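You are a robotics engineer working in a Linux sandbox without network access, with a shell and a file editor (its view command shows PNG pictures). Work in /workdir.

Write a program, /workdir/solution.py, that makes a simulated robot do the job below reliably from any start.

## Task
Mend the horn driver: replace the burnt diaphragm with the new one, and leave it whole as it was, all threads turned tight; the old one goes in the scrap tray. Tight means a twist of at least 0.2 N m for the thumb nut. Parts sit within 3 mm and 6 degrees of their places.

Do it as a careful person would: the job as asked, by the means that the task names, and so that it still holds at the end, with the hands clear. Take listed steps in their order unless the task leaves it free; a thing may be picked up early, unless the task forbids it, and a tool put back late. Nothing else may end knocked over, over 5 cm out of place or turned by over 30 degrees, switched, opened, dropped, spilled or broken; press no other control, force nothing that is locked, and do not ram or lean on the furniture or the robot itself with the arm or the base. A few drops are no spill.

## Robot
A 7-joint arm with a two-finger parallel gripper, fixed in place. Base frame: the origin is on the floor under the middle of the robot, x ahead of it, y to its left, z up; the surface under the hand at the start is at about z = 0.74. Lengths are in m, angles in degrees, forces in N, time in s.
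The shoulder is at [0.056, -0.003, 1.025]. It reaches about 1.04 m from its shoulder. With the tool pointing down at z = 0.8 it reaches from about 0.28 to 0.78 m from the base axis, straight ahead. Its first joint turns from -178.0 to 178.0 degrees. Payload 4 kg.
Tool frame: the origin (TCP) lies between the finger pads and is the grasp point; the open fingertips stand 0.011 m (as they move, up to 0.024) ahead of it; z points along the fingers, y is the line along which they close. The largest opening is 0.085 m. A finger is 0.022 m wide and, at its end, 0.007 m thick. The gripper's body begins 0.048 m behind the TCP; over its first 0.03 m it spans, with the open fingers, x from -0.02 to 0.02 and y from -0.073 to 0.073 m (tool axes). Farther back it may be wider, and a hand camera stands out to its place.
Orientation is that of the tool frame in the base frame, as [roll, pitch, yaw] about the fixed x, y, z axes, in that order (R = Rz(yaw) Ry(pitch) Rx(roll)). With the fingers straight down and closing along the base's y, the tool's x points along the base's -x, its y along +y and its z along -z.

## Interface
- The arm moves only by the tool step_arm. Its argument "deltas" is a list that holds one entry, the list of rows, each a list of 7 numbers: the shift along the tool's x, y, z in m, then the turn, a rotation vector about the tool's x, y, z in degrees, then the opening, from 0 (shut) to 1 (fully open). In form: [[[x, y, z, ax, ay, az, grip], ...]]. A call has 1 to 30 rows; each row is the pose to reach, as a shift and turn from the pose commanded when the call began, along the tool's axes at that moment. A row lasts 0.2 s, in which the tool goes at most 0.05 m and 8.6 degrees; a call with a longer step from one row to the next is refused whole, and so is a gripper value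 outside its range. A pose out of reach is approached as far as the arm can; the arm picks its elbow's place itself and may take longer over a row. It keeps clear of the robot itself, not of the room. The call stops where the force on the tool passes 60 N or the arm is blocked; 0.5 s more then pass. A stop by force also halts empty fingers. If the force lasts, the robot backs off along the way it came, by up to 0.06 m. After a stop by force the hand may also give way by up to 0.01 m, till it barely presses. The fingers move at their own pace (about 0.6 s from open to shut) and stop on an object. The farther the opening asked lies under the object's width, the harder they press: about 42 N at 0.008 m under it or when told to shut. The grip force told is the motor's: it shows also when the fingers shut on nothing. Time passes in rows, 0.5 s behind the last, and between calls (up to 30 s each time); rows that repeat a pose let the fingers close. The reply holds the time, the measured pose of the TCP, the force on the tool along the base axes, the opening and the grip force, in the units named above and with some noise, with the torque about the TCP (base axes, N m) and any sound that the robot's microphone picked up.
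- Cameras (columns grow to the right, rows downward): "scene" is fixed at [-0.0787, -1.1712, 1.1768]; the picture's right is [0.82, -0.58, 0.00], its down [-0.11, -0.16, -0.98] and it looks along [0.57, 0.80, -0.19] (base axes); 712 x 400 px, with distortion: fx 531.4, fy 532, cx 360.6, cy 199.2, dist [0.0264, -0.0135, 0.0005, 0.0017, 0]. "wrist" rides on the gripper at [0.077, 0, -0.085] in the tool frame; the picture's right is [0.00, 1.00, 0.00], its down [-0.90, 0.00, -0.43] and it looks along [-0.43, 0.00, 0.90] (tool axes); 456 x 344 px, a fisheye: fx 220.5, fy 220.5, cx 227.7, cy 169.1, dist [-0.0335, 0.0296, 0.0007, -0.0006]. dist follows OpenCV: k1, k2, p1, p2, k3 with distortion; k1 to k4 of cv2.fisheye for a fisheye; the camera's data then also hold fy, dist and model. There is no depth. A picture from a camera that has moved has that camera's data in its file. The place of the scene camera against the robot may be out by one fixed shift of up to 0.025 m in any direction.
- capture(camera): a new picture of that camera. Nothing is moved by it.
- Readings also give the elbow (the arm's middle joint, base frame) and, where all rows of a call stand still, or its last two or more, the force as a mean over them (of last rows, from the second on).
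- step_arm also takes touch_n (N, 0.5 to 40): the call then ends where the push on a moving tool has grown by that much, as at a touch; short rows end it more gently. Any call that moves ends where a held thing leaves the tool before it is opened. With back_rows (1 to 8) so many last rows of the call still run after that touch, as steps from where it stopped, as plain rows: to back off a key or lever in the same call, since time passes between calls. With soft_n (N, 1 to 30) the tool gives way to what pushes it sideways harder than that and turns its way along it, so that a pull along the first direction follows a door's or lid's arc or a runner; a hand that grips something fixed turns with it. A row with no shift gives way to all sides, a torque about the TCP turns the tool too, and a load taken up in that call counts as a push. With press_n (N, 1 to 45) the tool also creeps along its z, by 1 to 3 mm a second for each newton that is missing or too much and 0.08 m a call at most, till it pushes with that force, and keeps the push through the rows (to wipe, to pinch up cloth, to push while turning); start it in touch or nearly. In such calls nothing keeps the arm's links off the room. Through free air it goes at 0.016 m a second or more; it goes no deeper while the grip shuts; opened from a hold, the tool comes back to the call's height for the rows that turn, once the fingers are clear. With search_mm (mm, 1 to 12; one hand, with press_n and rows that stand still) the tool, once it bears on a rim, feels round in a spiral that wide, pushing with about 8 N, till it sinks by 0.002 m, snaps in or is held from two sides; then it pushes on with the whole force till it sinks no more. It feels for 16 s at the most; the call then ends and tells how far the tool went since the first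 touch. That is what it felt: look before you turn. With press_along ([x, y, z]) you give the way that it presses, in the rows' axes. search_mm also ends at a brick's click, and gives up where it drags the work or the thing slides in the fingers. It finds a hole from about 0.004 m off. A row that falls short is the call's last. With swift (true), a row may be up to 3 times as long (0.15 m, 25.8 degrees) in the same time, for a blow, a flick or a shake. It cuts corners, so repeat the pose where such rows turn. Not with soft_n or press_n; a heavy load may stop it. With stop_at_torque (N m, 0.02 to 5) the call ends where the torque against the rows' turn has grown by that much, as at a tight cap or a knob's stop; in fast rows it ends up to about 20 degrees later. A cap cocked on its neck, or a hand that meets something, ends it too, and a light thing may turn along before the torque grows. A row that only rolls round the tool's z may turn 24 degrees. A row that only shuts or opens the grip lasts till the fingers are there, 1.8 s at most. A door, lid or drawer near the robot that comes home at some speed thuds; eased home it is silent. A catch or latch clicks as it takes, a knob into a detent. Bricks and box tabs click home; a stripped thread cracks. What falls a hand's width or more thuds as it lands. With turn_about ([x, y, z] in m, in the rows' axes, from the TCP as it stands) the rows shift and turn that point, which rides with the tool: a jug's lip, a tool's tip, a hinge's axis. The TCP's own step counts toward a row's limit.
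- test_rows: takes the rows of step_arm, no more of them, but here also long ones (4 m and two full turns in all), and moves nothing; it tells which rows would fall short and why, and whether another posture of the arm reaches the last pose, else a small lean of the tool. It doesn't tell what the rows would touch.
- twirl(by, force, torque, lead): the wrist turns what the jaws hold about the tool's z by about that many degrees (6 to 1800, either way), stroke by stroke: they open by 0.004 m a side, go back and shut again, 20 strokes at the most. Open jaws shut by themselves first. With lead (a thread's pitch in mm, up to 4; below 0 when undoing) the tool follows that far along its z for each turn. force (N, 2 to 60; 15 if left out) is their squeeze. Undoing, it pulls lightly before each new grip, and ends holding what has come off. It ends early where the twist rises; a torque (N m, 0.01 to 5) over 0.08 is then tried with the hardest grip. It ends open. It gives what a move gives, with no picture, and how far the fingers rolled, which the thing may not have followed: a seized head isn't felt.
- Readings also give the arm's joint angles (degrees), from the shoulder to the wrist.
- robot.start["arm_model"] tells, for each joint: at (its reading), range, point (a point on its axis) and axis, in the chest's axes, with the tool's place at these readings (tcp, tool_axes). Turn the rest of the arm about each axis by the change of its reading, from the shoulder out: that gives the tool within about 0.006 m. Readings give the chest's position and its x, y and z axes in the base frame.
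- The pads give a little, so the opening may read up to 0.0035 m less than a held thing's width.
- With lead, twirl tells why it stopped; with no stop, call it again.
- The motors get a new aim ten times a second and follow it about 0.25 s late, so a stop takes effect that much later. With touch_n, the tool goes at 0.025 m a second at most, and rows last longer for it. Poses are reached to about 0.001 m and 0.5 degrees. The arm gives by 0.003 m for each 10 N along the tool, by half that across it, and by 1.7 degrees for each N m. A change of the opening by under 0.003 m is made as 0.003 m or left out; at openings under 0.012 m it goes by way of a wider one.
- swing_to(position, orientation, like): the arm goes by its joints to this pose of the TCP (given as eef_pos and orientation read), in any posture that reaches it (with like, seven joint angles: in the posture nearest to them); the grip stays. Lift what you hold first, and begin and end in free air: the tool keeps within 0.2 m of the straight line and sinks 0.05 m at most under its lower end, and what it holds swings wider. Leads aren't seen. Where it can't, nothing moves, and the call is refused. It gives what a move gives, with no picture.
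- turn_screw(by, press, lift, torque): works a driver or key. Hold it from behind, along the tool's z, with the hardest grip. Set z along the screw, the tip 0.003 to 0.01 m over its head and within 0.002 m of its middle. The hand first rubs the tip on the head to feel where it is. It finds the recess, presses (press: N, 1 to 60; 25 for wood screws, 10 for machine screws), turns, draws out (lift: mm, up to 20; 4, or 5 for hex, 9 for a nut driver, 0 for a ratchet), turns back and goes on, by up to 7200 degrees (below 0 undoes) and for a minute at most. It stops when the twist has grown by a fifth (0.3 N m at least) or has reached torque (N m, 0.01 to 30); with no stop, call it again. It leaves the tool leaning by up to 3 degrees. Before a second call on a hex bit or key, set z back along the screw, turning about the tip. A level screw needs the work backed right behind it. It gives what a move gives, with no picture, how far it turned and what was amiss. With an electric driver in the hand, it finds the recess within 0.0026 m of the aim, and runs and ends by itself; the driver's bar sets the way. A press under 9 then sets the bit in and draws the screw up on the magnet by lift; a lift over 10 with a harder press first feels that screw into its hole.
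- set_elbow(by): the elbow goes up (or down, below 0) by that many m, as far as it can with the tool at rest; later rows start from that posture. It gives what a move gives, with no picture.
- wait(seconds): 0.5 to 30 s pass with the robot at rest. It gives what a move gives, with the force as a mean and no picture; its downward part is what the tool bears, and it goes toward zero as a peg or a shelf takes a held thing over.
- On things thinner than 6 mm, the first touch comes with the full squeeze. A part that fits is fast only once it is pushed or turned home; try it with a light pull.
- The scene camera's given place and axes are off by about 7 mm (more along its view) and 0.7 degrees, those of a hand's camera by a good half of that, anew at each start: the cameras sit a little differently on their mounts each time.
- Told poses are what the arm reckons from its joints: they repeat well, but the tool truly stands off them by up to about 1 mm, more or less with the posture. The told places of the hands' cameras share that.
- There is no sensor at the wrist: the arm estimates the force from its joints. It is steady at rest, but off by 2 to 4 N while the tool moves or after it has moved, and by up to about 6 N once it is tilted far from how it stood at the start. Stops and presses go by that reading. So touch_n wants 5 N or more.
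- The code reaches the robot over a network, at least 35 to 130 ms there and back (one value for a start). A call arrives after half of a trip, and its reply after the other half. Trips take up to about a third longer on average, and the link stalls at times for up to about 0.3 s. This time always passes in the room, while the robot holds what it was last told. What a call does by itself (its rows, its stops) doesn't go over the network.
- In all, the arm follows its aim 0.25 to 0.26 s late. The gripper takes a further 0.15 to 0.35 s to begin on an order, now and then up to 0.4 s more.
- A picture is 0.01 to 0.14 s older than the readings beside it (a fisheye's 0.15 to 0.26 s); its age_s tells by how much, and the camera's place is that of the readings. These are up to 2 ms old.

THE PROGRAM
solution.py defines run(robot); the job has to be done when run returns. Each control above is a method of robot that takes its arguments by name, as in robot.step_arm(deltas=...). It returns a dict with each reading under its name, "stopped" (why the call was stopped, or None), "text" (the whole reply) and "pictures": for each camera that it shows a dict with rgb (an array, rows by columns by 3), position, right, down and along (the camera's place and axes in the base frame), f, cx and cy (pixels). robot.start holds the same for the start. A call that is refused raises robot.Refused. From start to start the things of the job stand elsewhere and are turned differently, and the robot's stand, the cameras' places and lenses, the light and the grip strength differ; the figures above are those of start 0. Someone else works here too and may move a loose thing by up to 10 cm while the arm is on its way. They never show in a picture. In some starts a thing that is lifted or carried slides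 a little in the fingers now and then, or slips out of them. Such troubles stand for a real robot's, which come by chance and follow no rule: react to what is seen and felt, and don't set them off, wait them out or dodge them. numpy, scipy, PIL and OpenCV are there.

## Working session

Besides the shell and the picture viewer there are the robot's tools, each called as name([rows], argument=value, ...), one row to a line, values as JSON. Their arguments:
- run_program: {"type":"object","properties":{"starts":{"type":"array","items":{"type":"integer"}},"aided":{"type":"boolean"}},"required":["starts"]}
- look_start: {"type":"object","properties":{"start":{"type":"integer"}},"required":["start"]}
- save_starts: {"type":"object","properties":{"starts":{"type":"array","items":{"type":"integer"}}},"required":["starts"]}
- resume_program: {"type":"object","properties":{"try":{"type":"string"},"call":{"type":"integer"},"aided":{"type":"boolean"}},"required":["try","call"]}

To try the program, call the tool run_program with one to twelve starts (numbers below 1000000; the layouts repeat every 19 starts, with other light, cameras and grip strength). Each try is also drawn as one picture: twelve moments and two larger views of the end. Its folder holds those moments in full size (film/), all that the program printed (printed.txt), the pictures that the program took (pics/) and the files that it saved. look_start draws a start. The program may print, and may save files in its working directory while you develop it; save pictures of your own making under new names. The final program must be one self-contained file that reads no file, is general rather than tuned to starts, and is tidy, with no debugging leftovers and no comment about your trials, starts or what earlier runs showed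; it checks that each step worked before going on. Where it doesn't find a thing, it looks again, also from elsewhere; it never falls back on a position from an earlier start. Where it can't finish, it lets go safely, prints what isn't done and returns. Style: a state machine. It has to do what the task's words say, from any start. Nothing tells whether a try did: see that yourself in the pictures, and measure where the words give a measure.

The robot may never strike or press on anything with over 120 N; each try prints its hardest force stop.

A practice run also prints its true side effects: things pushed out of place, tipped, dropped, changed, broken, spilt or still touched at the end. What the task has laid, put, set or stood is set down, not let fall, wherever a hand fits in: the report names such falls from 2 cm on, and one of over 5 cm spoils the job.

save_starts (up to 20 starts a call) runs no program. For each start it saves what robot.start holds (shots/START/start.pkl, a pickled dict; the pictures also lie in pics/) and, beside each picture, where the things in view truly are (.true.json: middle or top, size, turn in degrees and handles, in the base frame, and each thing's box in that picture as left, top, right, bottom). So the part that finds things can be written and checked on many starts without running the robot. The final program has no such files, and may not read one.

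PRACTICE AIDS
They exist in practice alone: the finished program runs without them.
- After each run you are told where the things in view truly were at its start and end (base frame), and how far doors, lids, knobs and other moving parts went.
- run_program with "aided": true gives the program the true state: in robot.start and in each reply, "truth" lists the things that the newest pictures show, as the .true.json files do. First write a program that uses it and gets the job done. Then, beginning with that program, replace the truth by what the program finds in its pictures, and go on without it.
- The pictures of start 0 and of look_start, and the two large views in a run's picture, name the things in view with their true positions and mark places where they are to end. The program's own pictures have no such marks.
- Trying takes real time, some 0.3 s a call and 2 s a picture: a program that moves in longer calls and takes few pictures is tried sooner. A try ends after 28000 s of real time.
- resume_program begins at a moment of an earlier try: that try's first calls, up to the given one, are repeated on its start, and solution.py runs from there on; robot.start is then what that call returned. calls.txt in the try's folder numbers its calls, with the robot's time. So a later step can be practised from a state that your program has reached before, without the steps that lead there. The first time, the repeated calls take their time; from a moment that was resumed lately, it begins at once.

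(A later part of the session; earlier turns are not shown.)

run_program(starts=[19,20,21,23,24,25,27,29,33,35,36,37], aided=true)

```text
start 19: the program ran to its end; ended at 125 s after 40 calls; force stops 0; side effects: none; picture: runs/013_start19/film.png
truly, at the start (base frame, m): driver magnet middle [0.607, 0.003, 0.803], turned -118.0 degrees; new diaphragm middle [0.53, -0.19, 0.76], turned -107.0 degrees; cork gasket middle [0.607, 0.003, 0.817], turned -118.0 degrees; clamp ring middle [0.607, 0.003, 0.829], turned -118.0 degrees; back cover middle [0.621, -0.004, 0.851], turned -118.0 degrees; thumb nut middle [0.66, -0.025, 0.859], turned -118.0 degrees; thumb nut middle [0.605, 0.063, 0.859], turned -118.0 degrees; thumb nut middle [0.556, -0.029, 0.859], turned -118.0 degrees; burnt diaphragm middle [0.607, 0.003, 0.816], turned -118.0 degrees; scrap tray top [0.715, -0.33, 0.752], turned -90.0 degrees; grey bench mat middle [0.665, -0.01, 0.744], turned -90.0 degrees
truly, at the end (base frame, m): driver magnet middle [0.607, 0.003, 0.803], turned -118.0 degrees; new diaphragm middle [0.53, -0.19, 0.76], turned -107.0 degrees; cork gasket middle [0.607, 0.003, 0.817], turned -118.0 degrees; clamp ring middle [0.607, 0.003, 0.829], turned -118.0 degrees; back cover middle [0.621, -0.004, 0.851], turned -118.0 degrees; thumb nut middle [0.528, -0.31, 0.762], turned 150.0 degrees; thumb nut middle [0.605, 0.063, 0.859], turned -118.0 degrees; thumb nut middle [0.556, -0.029, 0.859], turned -118.0 degrees; burnt diaphragm middle [0.607, 0.003, 0.816], turned -118.0 degrees; scrap tray top [0.715, -0.33, 0.752], turned -90.0 degrees; scrap tray middle [0.715, -0.33, 0.76], turned -90.0 degrees; grey bench mat middle [0.665, -0.01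, 0.744], turned -90.0 degrees; driver leaflet middle [0.93, -0.33, 0.873], turned -90.0 degrees

start 20: the program ran to its end; ended at 845 s after 342 calls; force stops 0; side effects: none; picture: runs/013_start20/film.png
truly, at the start (base frame, m): driver magnet middle [0.575, -0.025, 0.803], turned -105.0 degrees; new diaphragm middle [0.54, -0.18, 0.76], turned -90.0 degrees; cork gasket middle [0.575, -0.025, 0.817], turned -105.0 degrees; clamp ring middle [0.575, -0.025, 0.829], turned -105.0 degrees; back cover middle [0.589, -0.029, 0.851], turned -105.0 degrees; thumb nut middle [0.633, -0.04, 0.859], turned -105.0 degrees; thumb nut middle [0.559, 0.033, 0.859], turned -105.0 degrees; thumb nut middle [0.532, -0.067, 0.859], turned -105.0 degrees; burnt diaphragm middle [0.575, -0.025, 0.816], turned -105.0 degrees; scrap tray top [0.665, -0.33, 0.752], turned -90.0 degrees; scrap tray middle [0.665, -0.33, 0.76], turned -90.0 degrees
truly, at the end (base frame, m): driver magnet middle [0.575, -0.024, 0.803], turned -105.0 degrees; cork gasket middle [0.575, -0.023, 0.817], turned -102.0 degrees; back cover middle [0.59, -0.029, 0.851], turned -105.0 degrees; thumb nut middle [0.633, -0.04, 0.859], turned -62.0 degrees; thumb nut middle [0.559, 0.034, 0.859], turned -54.0 degrees; thumb nut middle [0.532, -0.067, 0.859], turned -66.0 degrees; burnt diaphragm middle [0.656, -0.31, 0.764], turned 120.0 degrees; scrap tray top [0.662, -0.33, 0.752], turned -89.0 degrees; grey bench mat middle [0.615, -0.01, 0.744], turned -90.0 degrees; scrap tray middle [0.662, -0.33, 0.76], turned -89.0 degrees

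start 21: the program ran to its end; ended at 9 s after 2 calls; force stops 0; side effects: none; picture: runs/013_start21/film.png
truly, at the start (base frame, m): driver magnet middle [0.621, 0.158, 0.803], turned -129.0 degrees; new diaphragm middle [0.559, -0.053, 0.76], turned 69.0 degrees; cork gasket middle [0.621, 0.158, 0.817], turned -129.0 degrees; clamp ring middle [0.621, 0.158, 0.829], turned -129.0 degrees; back cover middle [0.633, 0.149, 0.851], turned -129.0 degrees; thumb nut middle [0.668, 0.121, 0.859], turned -129.0 degrees; thumb nut middle [0.63, 0.218, 0.859], turned -129.0 degrees; thumb nut middle [0.565, 0.136, 0.859], turned -129.0 degrees; burnt diaphragm middle [0.621, 0.158, 0.816], turned -129.0 degrees; scrap tray top [0.697, -0.202, 0.752], turned -90.0 degrees
truly, at the end (base frame, m): driver magnet middle [0.621, 0.158, 0.803], turned -129.0 degrees; new diaphragm middle [0.559, -0.053, 0.76], turned 69.0 degrees; cork gasket middle [0.621, 0.158, 0.817], turned -129.0 degrees; clamp ring middle [0.621, 0.158, 0.829], turned -129.0 degrees; back cover middle [0.633, 0.149, 0.851], turned -129.0 degrees; thumb nut middle [0.668, 0.121, 0.859], turned -129.0 degrees; thumb nut middle [0.63, 0.218, 0.859], turned -129.0 degrees; thumb nut middle [0.565, 0.136, 0.859], turned -129.0 degrees; burnt diaphragm middle [0.621, 0.158, 0.816], turned -129.0 degrees; scrap tray top [0.697, -0.202, 0.752], turned -90.0 degrees; grey bench mat middle [0.645, 0.118, 0.744], turned -90.0 degrees

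start 23: the program ran to its end; ended at 860 s after 327 calls; force stops 0; side effects: none; picture: runs/013_start23/film.png
truly, at the start (base frame, m): driver magnet middle [0.666, 0.19, 0.803], turned -145.0 degrees; new diaphragm middle [0.559, -0.098, 0.76], turned 132.0 degrees; cork gasket middle [0.666, 0.19, 0.817], turned -145.0 degrees; clamp ring middle [0.666, 0.19, 0.829], turned -145.0 degrees; back cover middle [0.675, 0.177, 0.851], turned -145.0 degrees; thumb nut middle [0.701, 0.141, 0.859], turned -145.0 degrees; thumb nut middle [0.691, 0.244, 0.859], turned -145.0 degrees; thumb nut middle [0.606, 0.184, 0.859], turned -145.0 degrees; burnt diaphragm middle [0.666, 0.19, 0.816], turned -145.0 degrees; scrap tray top [0.752, -0.27, 0.752], turned -90.0 degrees
truly, at the end (base frame, m): driver magnet middle [0.666, 0.19, 0.803], turned -145.0 degrees; new diaphragm middle [0.667, 0.19, 0.816], turned -113.0 degrees; cork gasket middle [0.667, 0.19, 0.817], turned -147.0 degrees; clamp ring middle [0.667, 0.189, 0.829], turned -146.0 degrees; back cover middle [0.675, 0.177, 0.851], turned -145.0 degrees; thumb nut middle [0.701, 0.141, 0.859], turned -86.0 degrees; thumb nut middle [0.692, 0.244, 0.859], turned -102.0 degrees; thumb nut middle [0.607, 0.185, 0.859], turned -77.0 degrees; burnt diaphragm middle [0.745, -0.249, 0.764], turned 120.0 degrees; scrap tray top [0.751, -0.27, 0.752], turned -90.0 degrees; grey bench mat middle [0.701, 0.05, 0.744], turned -90.0 degrees; yellow duster middle [0.982, 0.319, 0.758], its own corners [[1.031, 0.43, 0.744], [0.993, 0.339, 0.741], [0.924, 0.202, 0.741], [0.879, 0.248, 0.742]], 20% lying open

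start 24: the program ran to its end; ended at 848 s after 329 calls; force stops 0; side effects: none; picture: runs/013_start24/film.png
truly, at the start (base frame, m): driver magnet middle [0.646, 0.035, 0.803], turned -61.0 degrees; new diaphragm middle [0.462, -0.146, 0.76], turned 156.0 degrees; cork gasket middle [0.646, 0.035, 0.817], turned -61.0 degrees; clamp ring middle [0.646, 0.035, 0.829], turned -61.0 degrees; back cover middle [0.659, 0.042, 0.851], turned -61.0 degrees; thumb nut middle [0.698, 0.064, 0.859], turned -61.0 degrees; thumb nut middle [0.594, 0.066, 0.859], turned -61.0 degrees; thumb nut middle [0.644, -0.025, 0.859], turned -61.0 degrees; burnt diaphragm middle [0.646, 0.035, 0.816], turned -61.0 degrees; scrap tray top [0.665, -0.28, 0.752], turned -90.0 degrees; grey bench mat middle [0.615, 0.04, 0.744], turned -90.0 degrees
truly, at the end (base frame, m): driver magnet middle [0.645, 0.035, 0.803], turned -61.0 degrees; new diaphragm middle [0.645, 0.035, 0.816], turned -100.0 degrees; cork gasket middle [0.645, 0.035, 0.817], turned -59.0 degrees; clamp ring middle [0.645, 0.035, 0.829], turned -61.0 degrees; back cover middle [0.659, 0.043, 0.851], turned -61.0 degrees; thumb nut middle [0.698, 0.064, 0.859], turned -13.0 degrees; thumb nut middle [0.594, 0.066, 0.859], turned -13.0 degrees; thumb nut middle [0.644, -0.025, 0.859], turned -15.0 degrees; burnt diaphragm middle [0.656, -0.262, 0.764], turned -119.0 degrees; scrap tray top [0.663, -0.28, 0.752], turned -90.0 degrees; grey bench mat middle [0.615, 0.04, 0.744], turned -90.0 degrees; scrap tray middle [0.663, -0.28, 0.76], turned -90.0 degrees; driver leaflet middle [0.88, -0.28, 0.873], turned -90.0 degrees; yellow duster middle [0.882, 0.319, 0.758], its own corners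 [[0.931, 0.43, 0.744], [0.894, 0.338, 0.741], [0.824, 0.202, 0.741], [0.779, 0.248, 0.742]], 20% lying open

start 25: the program ran to its end; ended at 849 s after 326 calls; force stops 0; side effects: none; picture: runs/013_start25/film.png
truly, at the start (base frame, m): driver magnet middle [0.635, 0.072, 0.803], turned -105.0 degrees; new diaphragm middle [0.448, -0.112, 0.759], turned -132.0 degrees; cork gasket middle [0.635, 0.072, 0.817], turned -105.0 degrees; clamp ring middle [0.635, 0.072, 0.829], turned -105.0 degrees; back cover middle [0.65, 0.068, 0.851], turned -105.0 degrees; thumb nut middle [0.693, 0.056, 0.859], turned -105.0 degrees; thumb nut middle [0.62, 0.13, 0.859], turned -105.0 degrees; thumb nut middle [0.593, 0.03, 0.859], turned -105.0 degrees; burnt diaphragm middle [0.635, 0.072, 0.816], turned -105.0 degrees; scrap tray top [0.665, -0.28, 0.752], turned -90.0 degrees
truly, at the end (base frame, m): driver magnet middle [0.636, 0.072, 0.803], turned -105.0 degrees; new diaphragm middle [0.636, 0.072, 0.816], turned -88.0 degrees; cork gasket middle [0.636, 0.073, 0.817], turned -106.0 degrees; clamp ring middle [0.636, 0.072, 0.829], turned -105.0 degrees; back cover middle [0.651, 0.068, 0.851], turned -105.0 degrees; thumb nut middle [0.694, 0.056, 0.858], turned -61.0 degrees; thumb nut middle [0.62, 0.13, 0.859], turned -47.0 degrees; thumb nut middle [0.593, 0.03, 0.859], turned -58.0 degrees; burnt diaphragm middle [0.656, -0.26, 0.764], turned 120.0 degrees; scrap tray top [0.663, -0.28, 0.752], turned -89.0 degrees; grey bench mat middle [0.615, 0.04, 0.744], turned -90.0 degrees; yellow duster middle [0.882, 0.319, 0.758], its own corners [[0.931, 0.43, 0.744], [0.893, 0.339, 0.741], [0.824, 0.202, 0.741], [0.779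, 0.248, 0.742]], 20% lying open; scrap tray middle [0.663, -0.28, 0.76], turned -89.0 degrees

start 27: the program ran to its end; ended at 788 s after 328 calls; force stops 0; side effects: none; picture: runs/013_start27/film.png
truly, at the start (base frame, m): driver magnet middle [0.5, 0.239, 0.803], turned -49.0 degrees; new diaphragm middle [0.461, -0.006, 0.76], turned -10.0 degrees; cork gasket middle [0.5, 0.239, 0.817], turned -49.0 degrees; clamp ring middle [0.5, 0.239, 0.829], turned -49.0 degrees; back cover middle [0.511, 0.249, 0.851], turned -49.0 degrees; thumb nut middle [0.545, 0.278, 0.859], turned -49.0 degrees; thumb nut middle [0.443, 0.259, 0.859], turned -49.0 degrees; thumb nut middle [0.511, 0.18, 0.859], turned -49.0 degrees; burnt diaphragm middle [0.5, 0.239, 0.816], turned -49.0 degrees; scrap tray top [0.651, -0.171, 0.752], turned -87.0 degrees; grey bench mat middle [0.582, 0.146, 0.744], turned -87.0 degrees
truly, at the end (base frame, m): driver magnet middle [0.499, 0.239, 0.803], turned -49.0 degrees; new diaphragm middle [0.499, 0.239, 0.816], turned 72.0 degrees; cork gasket middle [0.5, 0.239, 0.817], turned -47.0 degrees; clamp ring middle [0.5, 0.239, 0.829], turned -49.0 degrees; back cover middle [0.511, 0.249, 0.851], turned -49.0 degrees; thumb nut middle [0.545, 0.278, 0.859], turned 5.0 degrees; thumb nut middle [0.443, 0.259, 0.859], turned 7.0 degrees; thumb nut middle [0.51, 0.18, 0.859], turned -3.0 degrees; burnt diaphragm middle [0.643, -0.15, 0.764], turned -119.0 degrees; scrap tray top [0.65, -0.171, 0.752], turned -87.0 degrees; grey bench mat middle [0.582, 0.146, 0.744], turned -87.0 degrees

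start 29: the program ran to its end; ended at 857 s after 325 calls; force stops 0; side effects: none; picture: runs/013_start29/film.png
truly, at the start (base frame, m): driver magnet middle [0.581, 0.256, 0.803], turned -135.0 degrees; new diaphragm middle [0.454, -0.025, 0.76], turned 42.0 degrees; cork gasket middle [0.581, 0.256, 0.817], turned -135.0 degrees; clamp ring middle [0.581, 0.256, 0.829], turned -135.0 degrees; back cover middle [0.591, 0.245, 0.851], turned -135.0 degrees; thumb nut middle [0.623, 0.213, 0.859], turned -135.0 degrees; thumb nut middle [0.596, 0.314, 0.859], turned -135.0 degrees; thumb nut middle [0.523, 0.24, 0.859], turned -135.0 degrees; burnt diaphragm middle [0.581, 0.256, 0.816], turned -135.0 degrees; scrap tray top [0.641, -0.165, 0.752], turned -89.0 degrees
truly, at the end (base frame, m): driver magnet middle [0.581, 0.256, 0.803], turned -135.0 degrees; new diaphragm middle [0.581, 0.256, 0.816], turned 171.0 degrees; cork gasket middle [0.581, 0.257, 0.817], turned -137.0 degrees; clamp ring middle [0.58, 0.256, 0.829], turned -135.0 degrees; back cover middle [0.592, 0.245, 0.851], turned -135.0 degrees; thumb nut middle [0.623, 0.213, 0.859], turned -70.0 degrees; thumb nut middle [0.596, 0.314, 0.859], turned -61.0 degrees; thumb nut middle [0.523, 0.24, 0.859], turned -68.0 degrees; burnt diaphragm middle [0.63, -0.145, 0.764], turned 119.0 degrees; scrap tray top [0.639, -0.165, 0.752], turned -89.0 degrees; grey bench mat middle [0.585, 0.154, 0.744], turned -89.0 degrees; yellow duster middle [0.882, 0.419, 0.758], its own corners [[0.931, 0.53, 0.744], [0.894, 0.438, 0.741], [0.824, 0.302, 0.741], [0.779, 0.348, 0.742]], 20% lying open

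start 33: the program ran to its end; ended at 133 s after 40 calls; force stops 0; side effects: none; picture: runs/013_start33/film.png
truly, at the start (base frame, m): driver magnet middle [0.713, 0.003, 0.803], turned -110.0 degrees; new diaphragm middle [0.573, -0.154, 0.76], turned 131.0 degrees; cork gasket middle [0.713, 0.003, 0.817], turned -110.0 degrees; clamp ring middle [0.713, 0.003, 0.829], turned -110.0 degrees; back cover middle [0.727, -0.002, 0.851], turned -110.0 degrees; thumb nut middle [0.769, -0.017, 0.859], turned -110.0 degrees; thumb nut middle [0.702, 0.062, 0.859], turned -110.0 degrees; thumb nut middle [0.667, -0.036, 0.859], turned -110.0 degrees; burnt diaphragm middle [0.713, 0.003, 0.816], turned -110.0 degrees; scrap tray top [0.687, -0.343, 0.752], turned -90.0 degrees
truly, at the end (base frame, m): driver magnet middle [0.713, 0.003, 0.803], turned -110.0 degrees; new diaphragm middle [0.573, -0.154, 0.76], turned 131.0 degrees; cork gasket middle [0.713, 0.003, 0.817], turned -110.0 degrees; clamp ring middle [0.713, 0.003, 0.829], turned -110.0 degrees; back cover middle [0.727, -0.002, 0.851], turned -110.0 degrees; thumb nut middle [0.606, -0.059, 0.759], turned 131.0 degrees; thumb nut middle [0.702, 0.062, 0.859], turned -110.0 degrees; thumb nut middle [0.667, -0.036, 0.859], turned -110.0 degrees; burnt diaphragm middle [0.713, 0.003, 0.816], turned -110.0 degrees; scrap tray top [0.687, -0.343, 0.752], turned -90.0 degrees; grey bench mat middle [0.635, -0.024, 0.744], turned -90.0 degrees; scrap tray middle [0.687, -0.343, 0.76], turned -90.0 degrees; driver leaflet middle [0.937, -0.326, 0.873], turned -91.0 degrees

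start 35: the program ran to its end; ended at 835 s after 325 calls; force stops 0; side effects: none; picture: runs/013_start35/film.png
truly, at the start (base frame, m): driver magnet middle [0.643, 0.09, 0.803], turned -68.0 degrees; new diaphragm middle [0.448, -0.095, 0.759], turned -132.0 degrees; cork gasket middle [0.643, 0.09, 0.817], turned -68.0 degrees; clamp ring middle [0.643, 0.09, 0.829], turned -68.0 degrees; back cover middle [0.657, 0.096, 0.851], turned -68.0 degrees; thumb nut middle [0.699, 0.112, 0.859], turned -68.0 degrees; thumb nut middle [0.596, 0.127, 0.859], turned -68.0 degrees; thumb nut middle [0.635, 0.031, 0.859], turned -68.0 degrees; burnt diaphragm middle [0.643, 0.09, 0.816], turned -68.0 degrees; scrap tray top [0.665, -0.28, 0.752], turned -90.0 degrees; scrap tray middle [0.665, -0.28, 0.76], turned -90.0 degrees
truly, at the end (base frame, m): driver magnet middle [0.643, 0.09, 0.803], turned -68.0 degrees; new diaphragm middle [0.644, 0.09, 0.816], turned -170.0 degrees; cork gasket middle [0.643, 0.09, 0.817], turned -68.0 degrees; clamp ring middle [0.644, 0.09, 0.829], turned -67.0 degrees; back cover middle [0.658, 0.095, 0.851], turned -68.0 degrees; thumb nut middle [0.699, 0.112, 0.859], turned -16.0 degrees; thumb nut middle [0.596, 0.127, 0.859], turned -9.0 degrees; thumb nut middle [0.635, 0.031, 0.859], turned -20.0 degrees; burnt diaphragm middle [0.655, -0.26, 0.764], turned -119.0 degrees; scrap tray top [0.663, -0.28, 0.752], turned -89.0 degrees; grey bench mat middle [0.615, 0.04, 0.744], turned -90.0 degrees; yellow duster middle [0.882, 0.319, 0.758], its own corners [[0.931, 0.43, 0.744], [0.894, 0.338, 0.741], [0.824, 0.202, 0.741], [0.779, 0.248, 0.742]], 20% lying open; scrap tray middle [0.663,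 -0.28, 0.76], turned -89.0 degrees

start 36: the program ran to its end; ended at 851 s after 329 calls; force stops 0; side effects: none; picture: runs/013_start36/film.png
truly, at the start (base frame, m): driver magnet middle [0.59, 0.052, 0.803], turned -92.0 degrees; new diaphragm middle [0.5, -0.143, 0.759], turned 80.0 degrees; cork gasket middle [0.59, 0.052, 0.817], turned -92.0 degrees; clamp ring middle [0.59, 0.052, 0.829], turned -92.0 degrees; back cover middle [0.606, 0.051, 0.851], turned -92.0 degrees; thumb nut middle [0.65, 0.05, 0.859], turned -92.0 degrees; thumb nut middle [0.562, 0.105, 0.859], turned -92.0 degrees; thumb nut middle [0.559, 0.001, 0.859], turned -92.0 degrees; burnt diaphragm middle [0.59, 0.052, 0.816], turned -92.0 degrees; scrap tray top [0.715, -0.33, 0.752], turned -90.0 degrees; scrap tray middle [0.715, -0.33, 0.76], turned -90.0 degrees
truly, at the end (base frame, m): driver magnet middle [0.591, 0.052, 0.803], turned -92.0 degrees; new diaphragm middle [0.591, 0.053, 0.816], turned 137.0 degrees; cork gasket middle [0.59, 0.053, 0.817], turned -92.0 degrees; back cover middle [0.606, 0.052, 0.851], turned -92.0 degrees; thumb nut middle [0.651, 0.05, 0.859], turned -47.0 degrees; thumb nut middle [0.562, 0.105, 0.859], turned -47.0 degrees; thumb nut middle [0.559, 0.001, 0.859], turned -34.0 degrees; burnt diaphragm middle [0.707, -0.309, 0.764], turned 120.0 degrees; scrap tray top [0.714, -0.33, 0.752], turned -90.0 degrees; grey bench mat middle [0.665, -0.01, 0.744], turned -90.0 degrees

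start 37: the program ran to its end; ended at 119 s after 40 calls; force stops 0; side effects: none; picture: runs/013_start37/film.png
truly, at the start (base frame, m): driver magnet middle [0.622, 0.147, 0.803], turned -129.0 degrees; new diaphragm middle [0.474, -0.125, 0.76], turned 120.0 degrees; cork gasket middle [0.622, 0.147, 0.817], turned -129.0 degrees; clamp ring middle [0.622, 0.147, 0.829], turned -129.0 degrees; back cover middle [0.634, 0.138, 0.851], turned -129.0 degrees; thumb nut middle [0.669, 0.11, 0.859], turned -129.0 degrees; thumb nut middle [0.632, 0.207, 0.859], turned -129.0 degrees; thumb nut middle [0.566, 0.126, 0.859], turned -129.0 degrees; burnt diaphragm middle [0.622, 0.147, 0.816], turned -129.0 degrees; scrap tray top [0.653, -0.255, 0.752], turned -89.0 degrees; grey bench mat middle [0.598, 0.064, 0.744], turned -89.0 degrees
truly, at the end (base frame, m): driver magnet middle [0.622, 0.147, 0.803], turned -129.0 degrees; new diaphragm middle [0.474, -0.125, 0.76], turned 120.0 degrees; cork gasket middle [0.622, 0.147, 0.817], turned -129.0 degrees; clamp ring middle [0.622, 0.147, 0.829], turned -129.0 degrees; back cover middle [0.634, 0.138, 0.851], turned -129.0 degrees; thumb nut middle [0.561, 0.25, 0.762], turned -23.0 degrees; thumb nut middle [0.632, 0.207, 0.859], turned -129.0 degrees; thumb nut middle [0.566, 0.126, 0.859], turned -129.0 degrees; burnt diaphragm middle [0.622, 0.147, 0.816], turned -129.0 degrees; scrap tray top [0.653, -0.255, 0.752], turned -89.0 degrees; grey bench mat middle [0.598, 0.064, 0.744], turned -89.0 degrees; yellow duster middle [0.882, 0.319, 0.758], its own corners [[0.931, 0.43, 0.744], [0.894, 0.338, 0.741], [0.824, 0.202, 0.741], [0.779, 0.248, 0.742]], 20% lying open
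```

```bash
cd /workdir && for s in 19 21 33 37; do echo "== $s"; tail -n 14 runs/013_start$s/out.txt | cut -c1-330; done
```

```text
== 19
undo call 14 real 95 t 31.5 [0.6596, -0.025, 0.8791] [-180.0, 0.0, 157.6] F [-0.7, -0.4, -0.1] Tz 0.04 open 0.025 41.3 j [-27.7, 64.5, -69.6, 63.6, 58.1, 84.9, 127.9] 
undo call 16 real 170 t 43.5 [0.6602, -0.0252, 0.8799] [-179.9, -0.1, 157.9] F [-0.4, 0.2, 1.0] Tz 0.01 open 0.025 35.1 j [-27.3, 63.7, -67.9, 63.3, 56.6, 84.2, 128.9] 
undo call 18 real 239 t 55.5 [0.6601, -0.025, 0.8807] [180.0, 0.0, 157.6] F [-0.8, 0.7, -0.5] Tz 0.05 open 0.025 35.5 j [-27.7, 64.5, -70.0, 63.5, 58.4, 85.1, 127.8] 
undo call 20 real 295 t 67.4 [0.6606, -0.0251, 0.8818] [-179.9, -0.1, 157.7] F [0.6, -0.4, 0.7] Tz 0.02 open 0.025 35.5 j [-26.3, 61.5, -62.9, 63.1, 52.2, 82.1, 130.7] 
undo call 22 real 360 t 79.2 [0.6606, -0.0253, 0.8829] [180.0, 0.0, 157.5] F [-0.5, 0.9, 0.4] Tz 0.02 open 0.025 34.7 j [-27.6, 64.2, -69.7, 63.1, 57.9, 85.3, 128.0] 
undo call 24 real 418 t 91.1 [0.6606, -0.0253, 0.8833] [-179.9, 0.1, 157.6] F [-0.4, -1.0, 0.6] Tz -0.02 open 0.025 34.9 j [-26.3, 61.3, -62.9, 63.2, 52.2, 82.0, 130.4] 
undo call 26 real 469 t 103.2 [0.6599, -0.0253, 0.8842] [179.8, -0.2, 157.7] F [0.0, -1.2, 1.7] Tz 0.01 open 0.0253 35.9 j [-26.5, 61.4, -63.2, 63.1, 52.0, 82.2, 130.8] 
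   hand thumb nut [-0.   0.2 19.2] tilt 0 yaw -28.0 open 0.0253 35.9
pull call 28 real 481 t 104.5 [0.6599, -0.0252, 0.8883] [179.8, -0.2, 157.5] F [0.3, -0.4, -0.7] Tz -0.01 open 0.0253 35.6 j [-26.4, 61.0, -63.1, 62.7, 51.6, 82.6, 130.9] 
    >> 112.6 {'heard': 'thud', 'stopped in row 30': 'the held thing left the tool; the commanded pose is now the measured one'} stopped in row 30: the held thing left the tool; the commanded pose is now the measured one
LOST thumb nut
lost call 30 real 507 t 112.6 [0.5752, -0.2776, 0.915] [179.9, -0.1, -80.8] F [0.0, 0.2, 0.7] Tz -0.14 open 0.0134 0.1 j [-34.9, 44.4, -13.6, 65.8, 10.2, 70.9, -59.1] STOP
   now [{'name': 'thumb nut', 'centre': [0.528, -0.31, 0.762], 'size': [0.026, 0.025, 0.028], 'yaw': 150.0, 'tilt': 180, 'foot_top_z': [0.748, 0.776]}, {'name': 'thumb nut', 'centre': [0.605, 0.063, 0.859], 'size': [0.026, 0.025, 0.028], 'yaw': -118.0, 'tilt': 0, 'foot_top_z': [0.845, 0.873]}, {'name': 'thumb nut', 'centre': [0.
ABORT dropped badly
== 21
ABORT no spot
== 33
undo call 14 real 132 t 31.7 [0.7686, -0.0165, 0.8792] [179.9, -0.2, 158.9] F [-3.2, 4.0, 0.2] Tz -0.02 open 0.0256 36.8 j [-5.3, 72.5, -37.0, 15.0, 35.1, 95.5, 155.2] 
undo call 16 real 204 t 46.0 [0.7691, -0.0168, 0.8794] [180.0, 0.0, 158.7] F [0.7, 1.7, -0.9] Tz -0.02 open 0.0256 38.5 j [-5.3, 72.5, -38.3, 15.0, 36.4, 95.5, 154.7] 
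undo call 18 real 260 t 59.5 [0.7691, -0.0168, 0.8801] [180.0, 0.1, 158.7] F [0.0, 2.2, -0.2] Tz 0.02 open 0.0252 42.7 j [-5.2, 72.2, -35.8, 15.3, 34.1, 95.2, 155.0] 
undo call 20 real 319 t 72.8 [0.7689, -0.0167, 0.8819] [180.0, 0.0, 158.8] F [0.8, 1.6, 1.4] Tz 0.02 open 0.0248 43.2 j [-5.0, 72.3, -35.9, 14.7, 34.1, 95.7, 155.3] 
undo call 22 real 388 t 86.3 [0.7689, -0.0167, 0.8827] [179.8, 0.0, 158.7] F [-1.9, 2.5, -2.3] Tz 0.07 open 0.0248 35.2 j [-4.8, 71.8, -31.9, 14.8, 30.1, 95.4, 155.7] 
undo call 24 real 460 t 99.9 [0.7694, -0.017, 0.8832] [179.8, 0.1, 158.8] F [-1.9, 2.9, -1.1] Tz 0.08 open 0.0248 35.5 j [-4.6, 71.7, -30.2, 14.6, 28.6, 95.3, 156.1] 
undo call 26 real 533 t 113.6 [0.7696, -0.0173, 0.8844] [179.9, 0.1, 158.6] F [-1.8, 2.0, -0.7] Tz 0.12 open 0.0252 36.7 j [-4.7, 71.8, -31.5, 14.5, 29.9, 95.6, 155.8] 
   hand thumb nut [-0.6 -0.5 19.4] tilt 0 yaw -29.0 open 0.0252 36.7
pull call 28 real 549 t 115.0 [0.7693, -0.0174, 0.8877] [179.9, 0.1, 158.7] F [-0.9, 2.2, -1.5] Tz 0.12 open 0.0252 36.3 j [-4.5, 71.8, -31.3, 13.8, 29.8, 96.2, 156.0] 
    >> 122.4 {'heard': 'thud', 'stopped in row 28': 'the held thing left the tool; the commanded pose is now the measured one'} stopped in row 28: the held thing left the tool; the commanded pose is now the measured one
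LOST thumb nut
lost call 30 real 580 t 122.4 [0.6035, -0.0407, 0.9154] [-179.5, -0.4, -56.4] F [0.0, 1.8, 0.3] Tz -0.06 open 0.0158 0.0 j [-0.4, 37.6, 7.1, 77.6, -4.8, 64.5, -48.3] STOP
   now [{'name': 'thumb nut', 'centre': [0.606, -0.059, 0.759], 'size': [0.026, 0.025, 0.028], 'yaw': 131.0, 'tilt': 71, 'foot_top_z': [0.739, 0.779]}, {'name': 'thumb nut', 'centre': [0.702, 0.062, 0.859], 'size': [0.026, 0.025, 0.028], 'yaw': -110.0, 'tilt': 0, 'foot_top_z': [0.845, 0.873]}, {'name': 'thumb nut', 'centre': [0.
ABORT dropped badly
== 37
undo call 14 real 123 t 29.7 [0.6686, 0.11, 0.8788] [180.0, 0.1, 170.7] F [-3.4, 1.1, 1.8] Tz -0.07 open 0.0255 31.8 j [-11.4, 62.4, -60.4, 58.4, 51.0, 82.4, 133.7] 
undo call 16 real 187 t 42.1 [0.6688, 0.1101, 0.8797] [-180.0, 0.2, 170.2] F [-0.8, 1.7, 0.8] Tz -0.05 open 0.0255 34.1 j [-11.7, 63.0, -62.3, 58.4, 52.7, 83.2, 132.5] 
undo call 18 real 240 t 54.1 [0.6692, 0.1097, 0.8808] [-180.0, 0.2, 170.3] F [-0.6, 0.6, 2.1] Tz -0.17 open 0.0255 33.1 j [-12.9, 65.8, -69.2, 58.2, 58.8, 86.5, 130.4] 
undo call 20 real 290 t 66.3 [0.6689, 0.11, 0.8819] [180.0, 0.1, 170.5] F [-2.3, 0.8, 0.5] Tz -0.11 open 0.0253 36.4 j [-11.3, 62.2, -60.4, 58.2, 50.9, 82.7, 133.7] 
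undo call 22 real 352 t 78.6 [0.6689, 0.1097, 0.8824] [-180.0, 0.2, 170.3] F [-0.1, 0.7, 0.2] Tz -0.31 open 0.0248 33.3 j [-11.7, 62.8, -62.2, 58.2, 52.5, 83.4, 132.8] 
undo call 24 real 418 t 90.9 [0.6692, 0.1098, 0.8838] [179.9, 0.3, 170.5] F [-1.1, 0.2, 1.2] Tz -0.1 open 0.0248 33.5 j [-12.6, 64.7, -67.3, 58.1, 56.8, 85.7, 131.4] 
undo call 26 real 480 t 102.8 [0.6689, 0.1099, 0.8842] [-180.0, 0.2, 170.3] F [0.0, -0.6, 2.9] Tz -0.32 open 0.0248 30.8 j [-11.3, 62.0, -60.5, 58.1, 50.9, 82.9, 133.5] 
   hand thumb nut [-0.2 -0.9 19.2] tilt 0 yaw -49.0 open 0.0248 30.8
pull call 28 real 494 t 104.1 [0.669, 0.1092, 0.888] [179.9, 0.1, 170.2] F [0.1, 0.1, 2.3] Tz -0.29 open 0.0248 31.2 j [-11.3, 61.8, -60.5, 57.7, 50.5, 83.3, 133.7] 
    >> 107.4 {'heard': 'thud', 'stopped in row 8': 'the held thing left the tool; the commanded pose is now the measured one'} stopped in row 8: the held thing left the tool; the commanded pose is now the measured one
LOST thumb nut
lost call 30 real 506 t 107.4 [0.4904, 0.2466, 0.9081] [179.9, 0.0, 143.3] F [0.0, 1.4, 1.7] Tz -0.05 open 0.0156 0.0 j [-2.1, 45.9, -58.2, 87.1, 40.6, 69.9, 80.7] STOP
   now [{'name': 'thumb nut', 'centre': [0.561, 0.25, 0.762], 'size': [0.026, 0.025, 0.028], 'yaw': -23.0, 'tilt': 180, 'foot_top_z': [0.748, 0.776]}, {'name': 'thumb nut', 'centre': [0.632, 0.207, 0.859], 'size': [0.026, 0.025, 0.028], 'yaw': -129.0, 'tilt': 0, 'foot_top_z': [0.845, 0.873]}, {'name': 'thumb nut', 'centre': [0.5
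ABORT dropped badly
```

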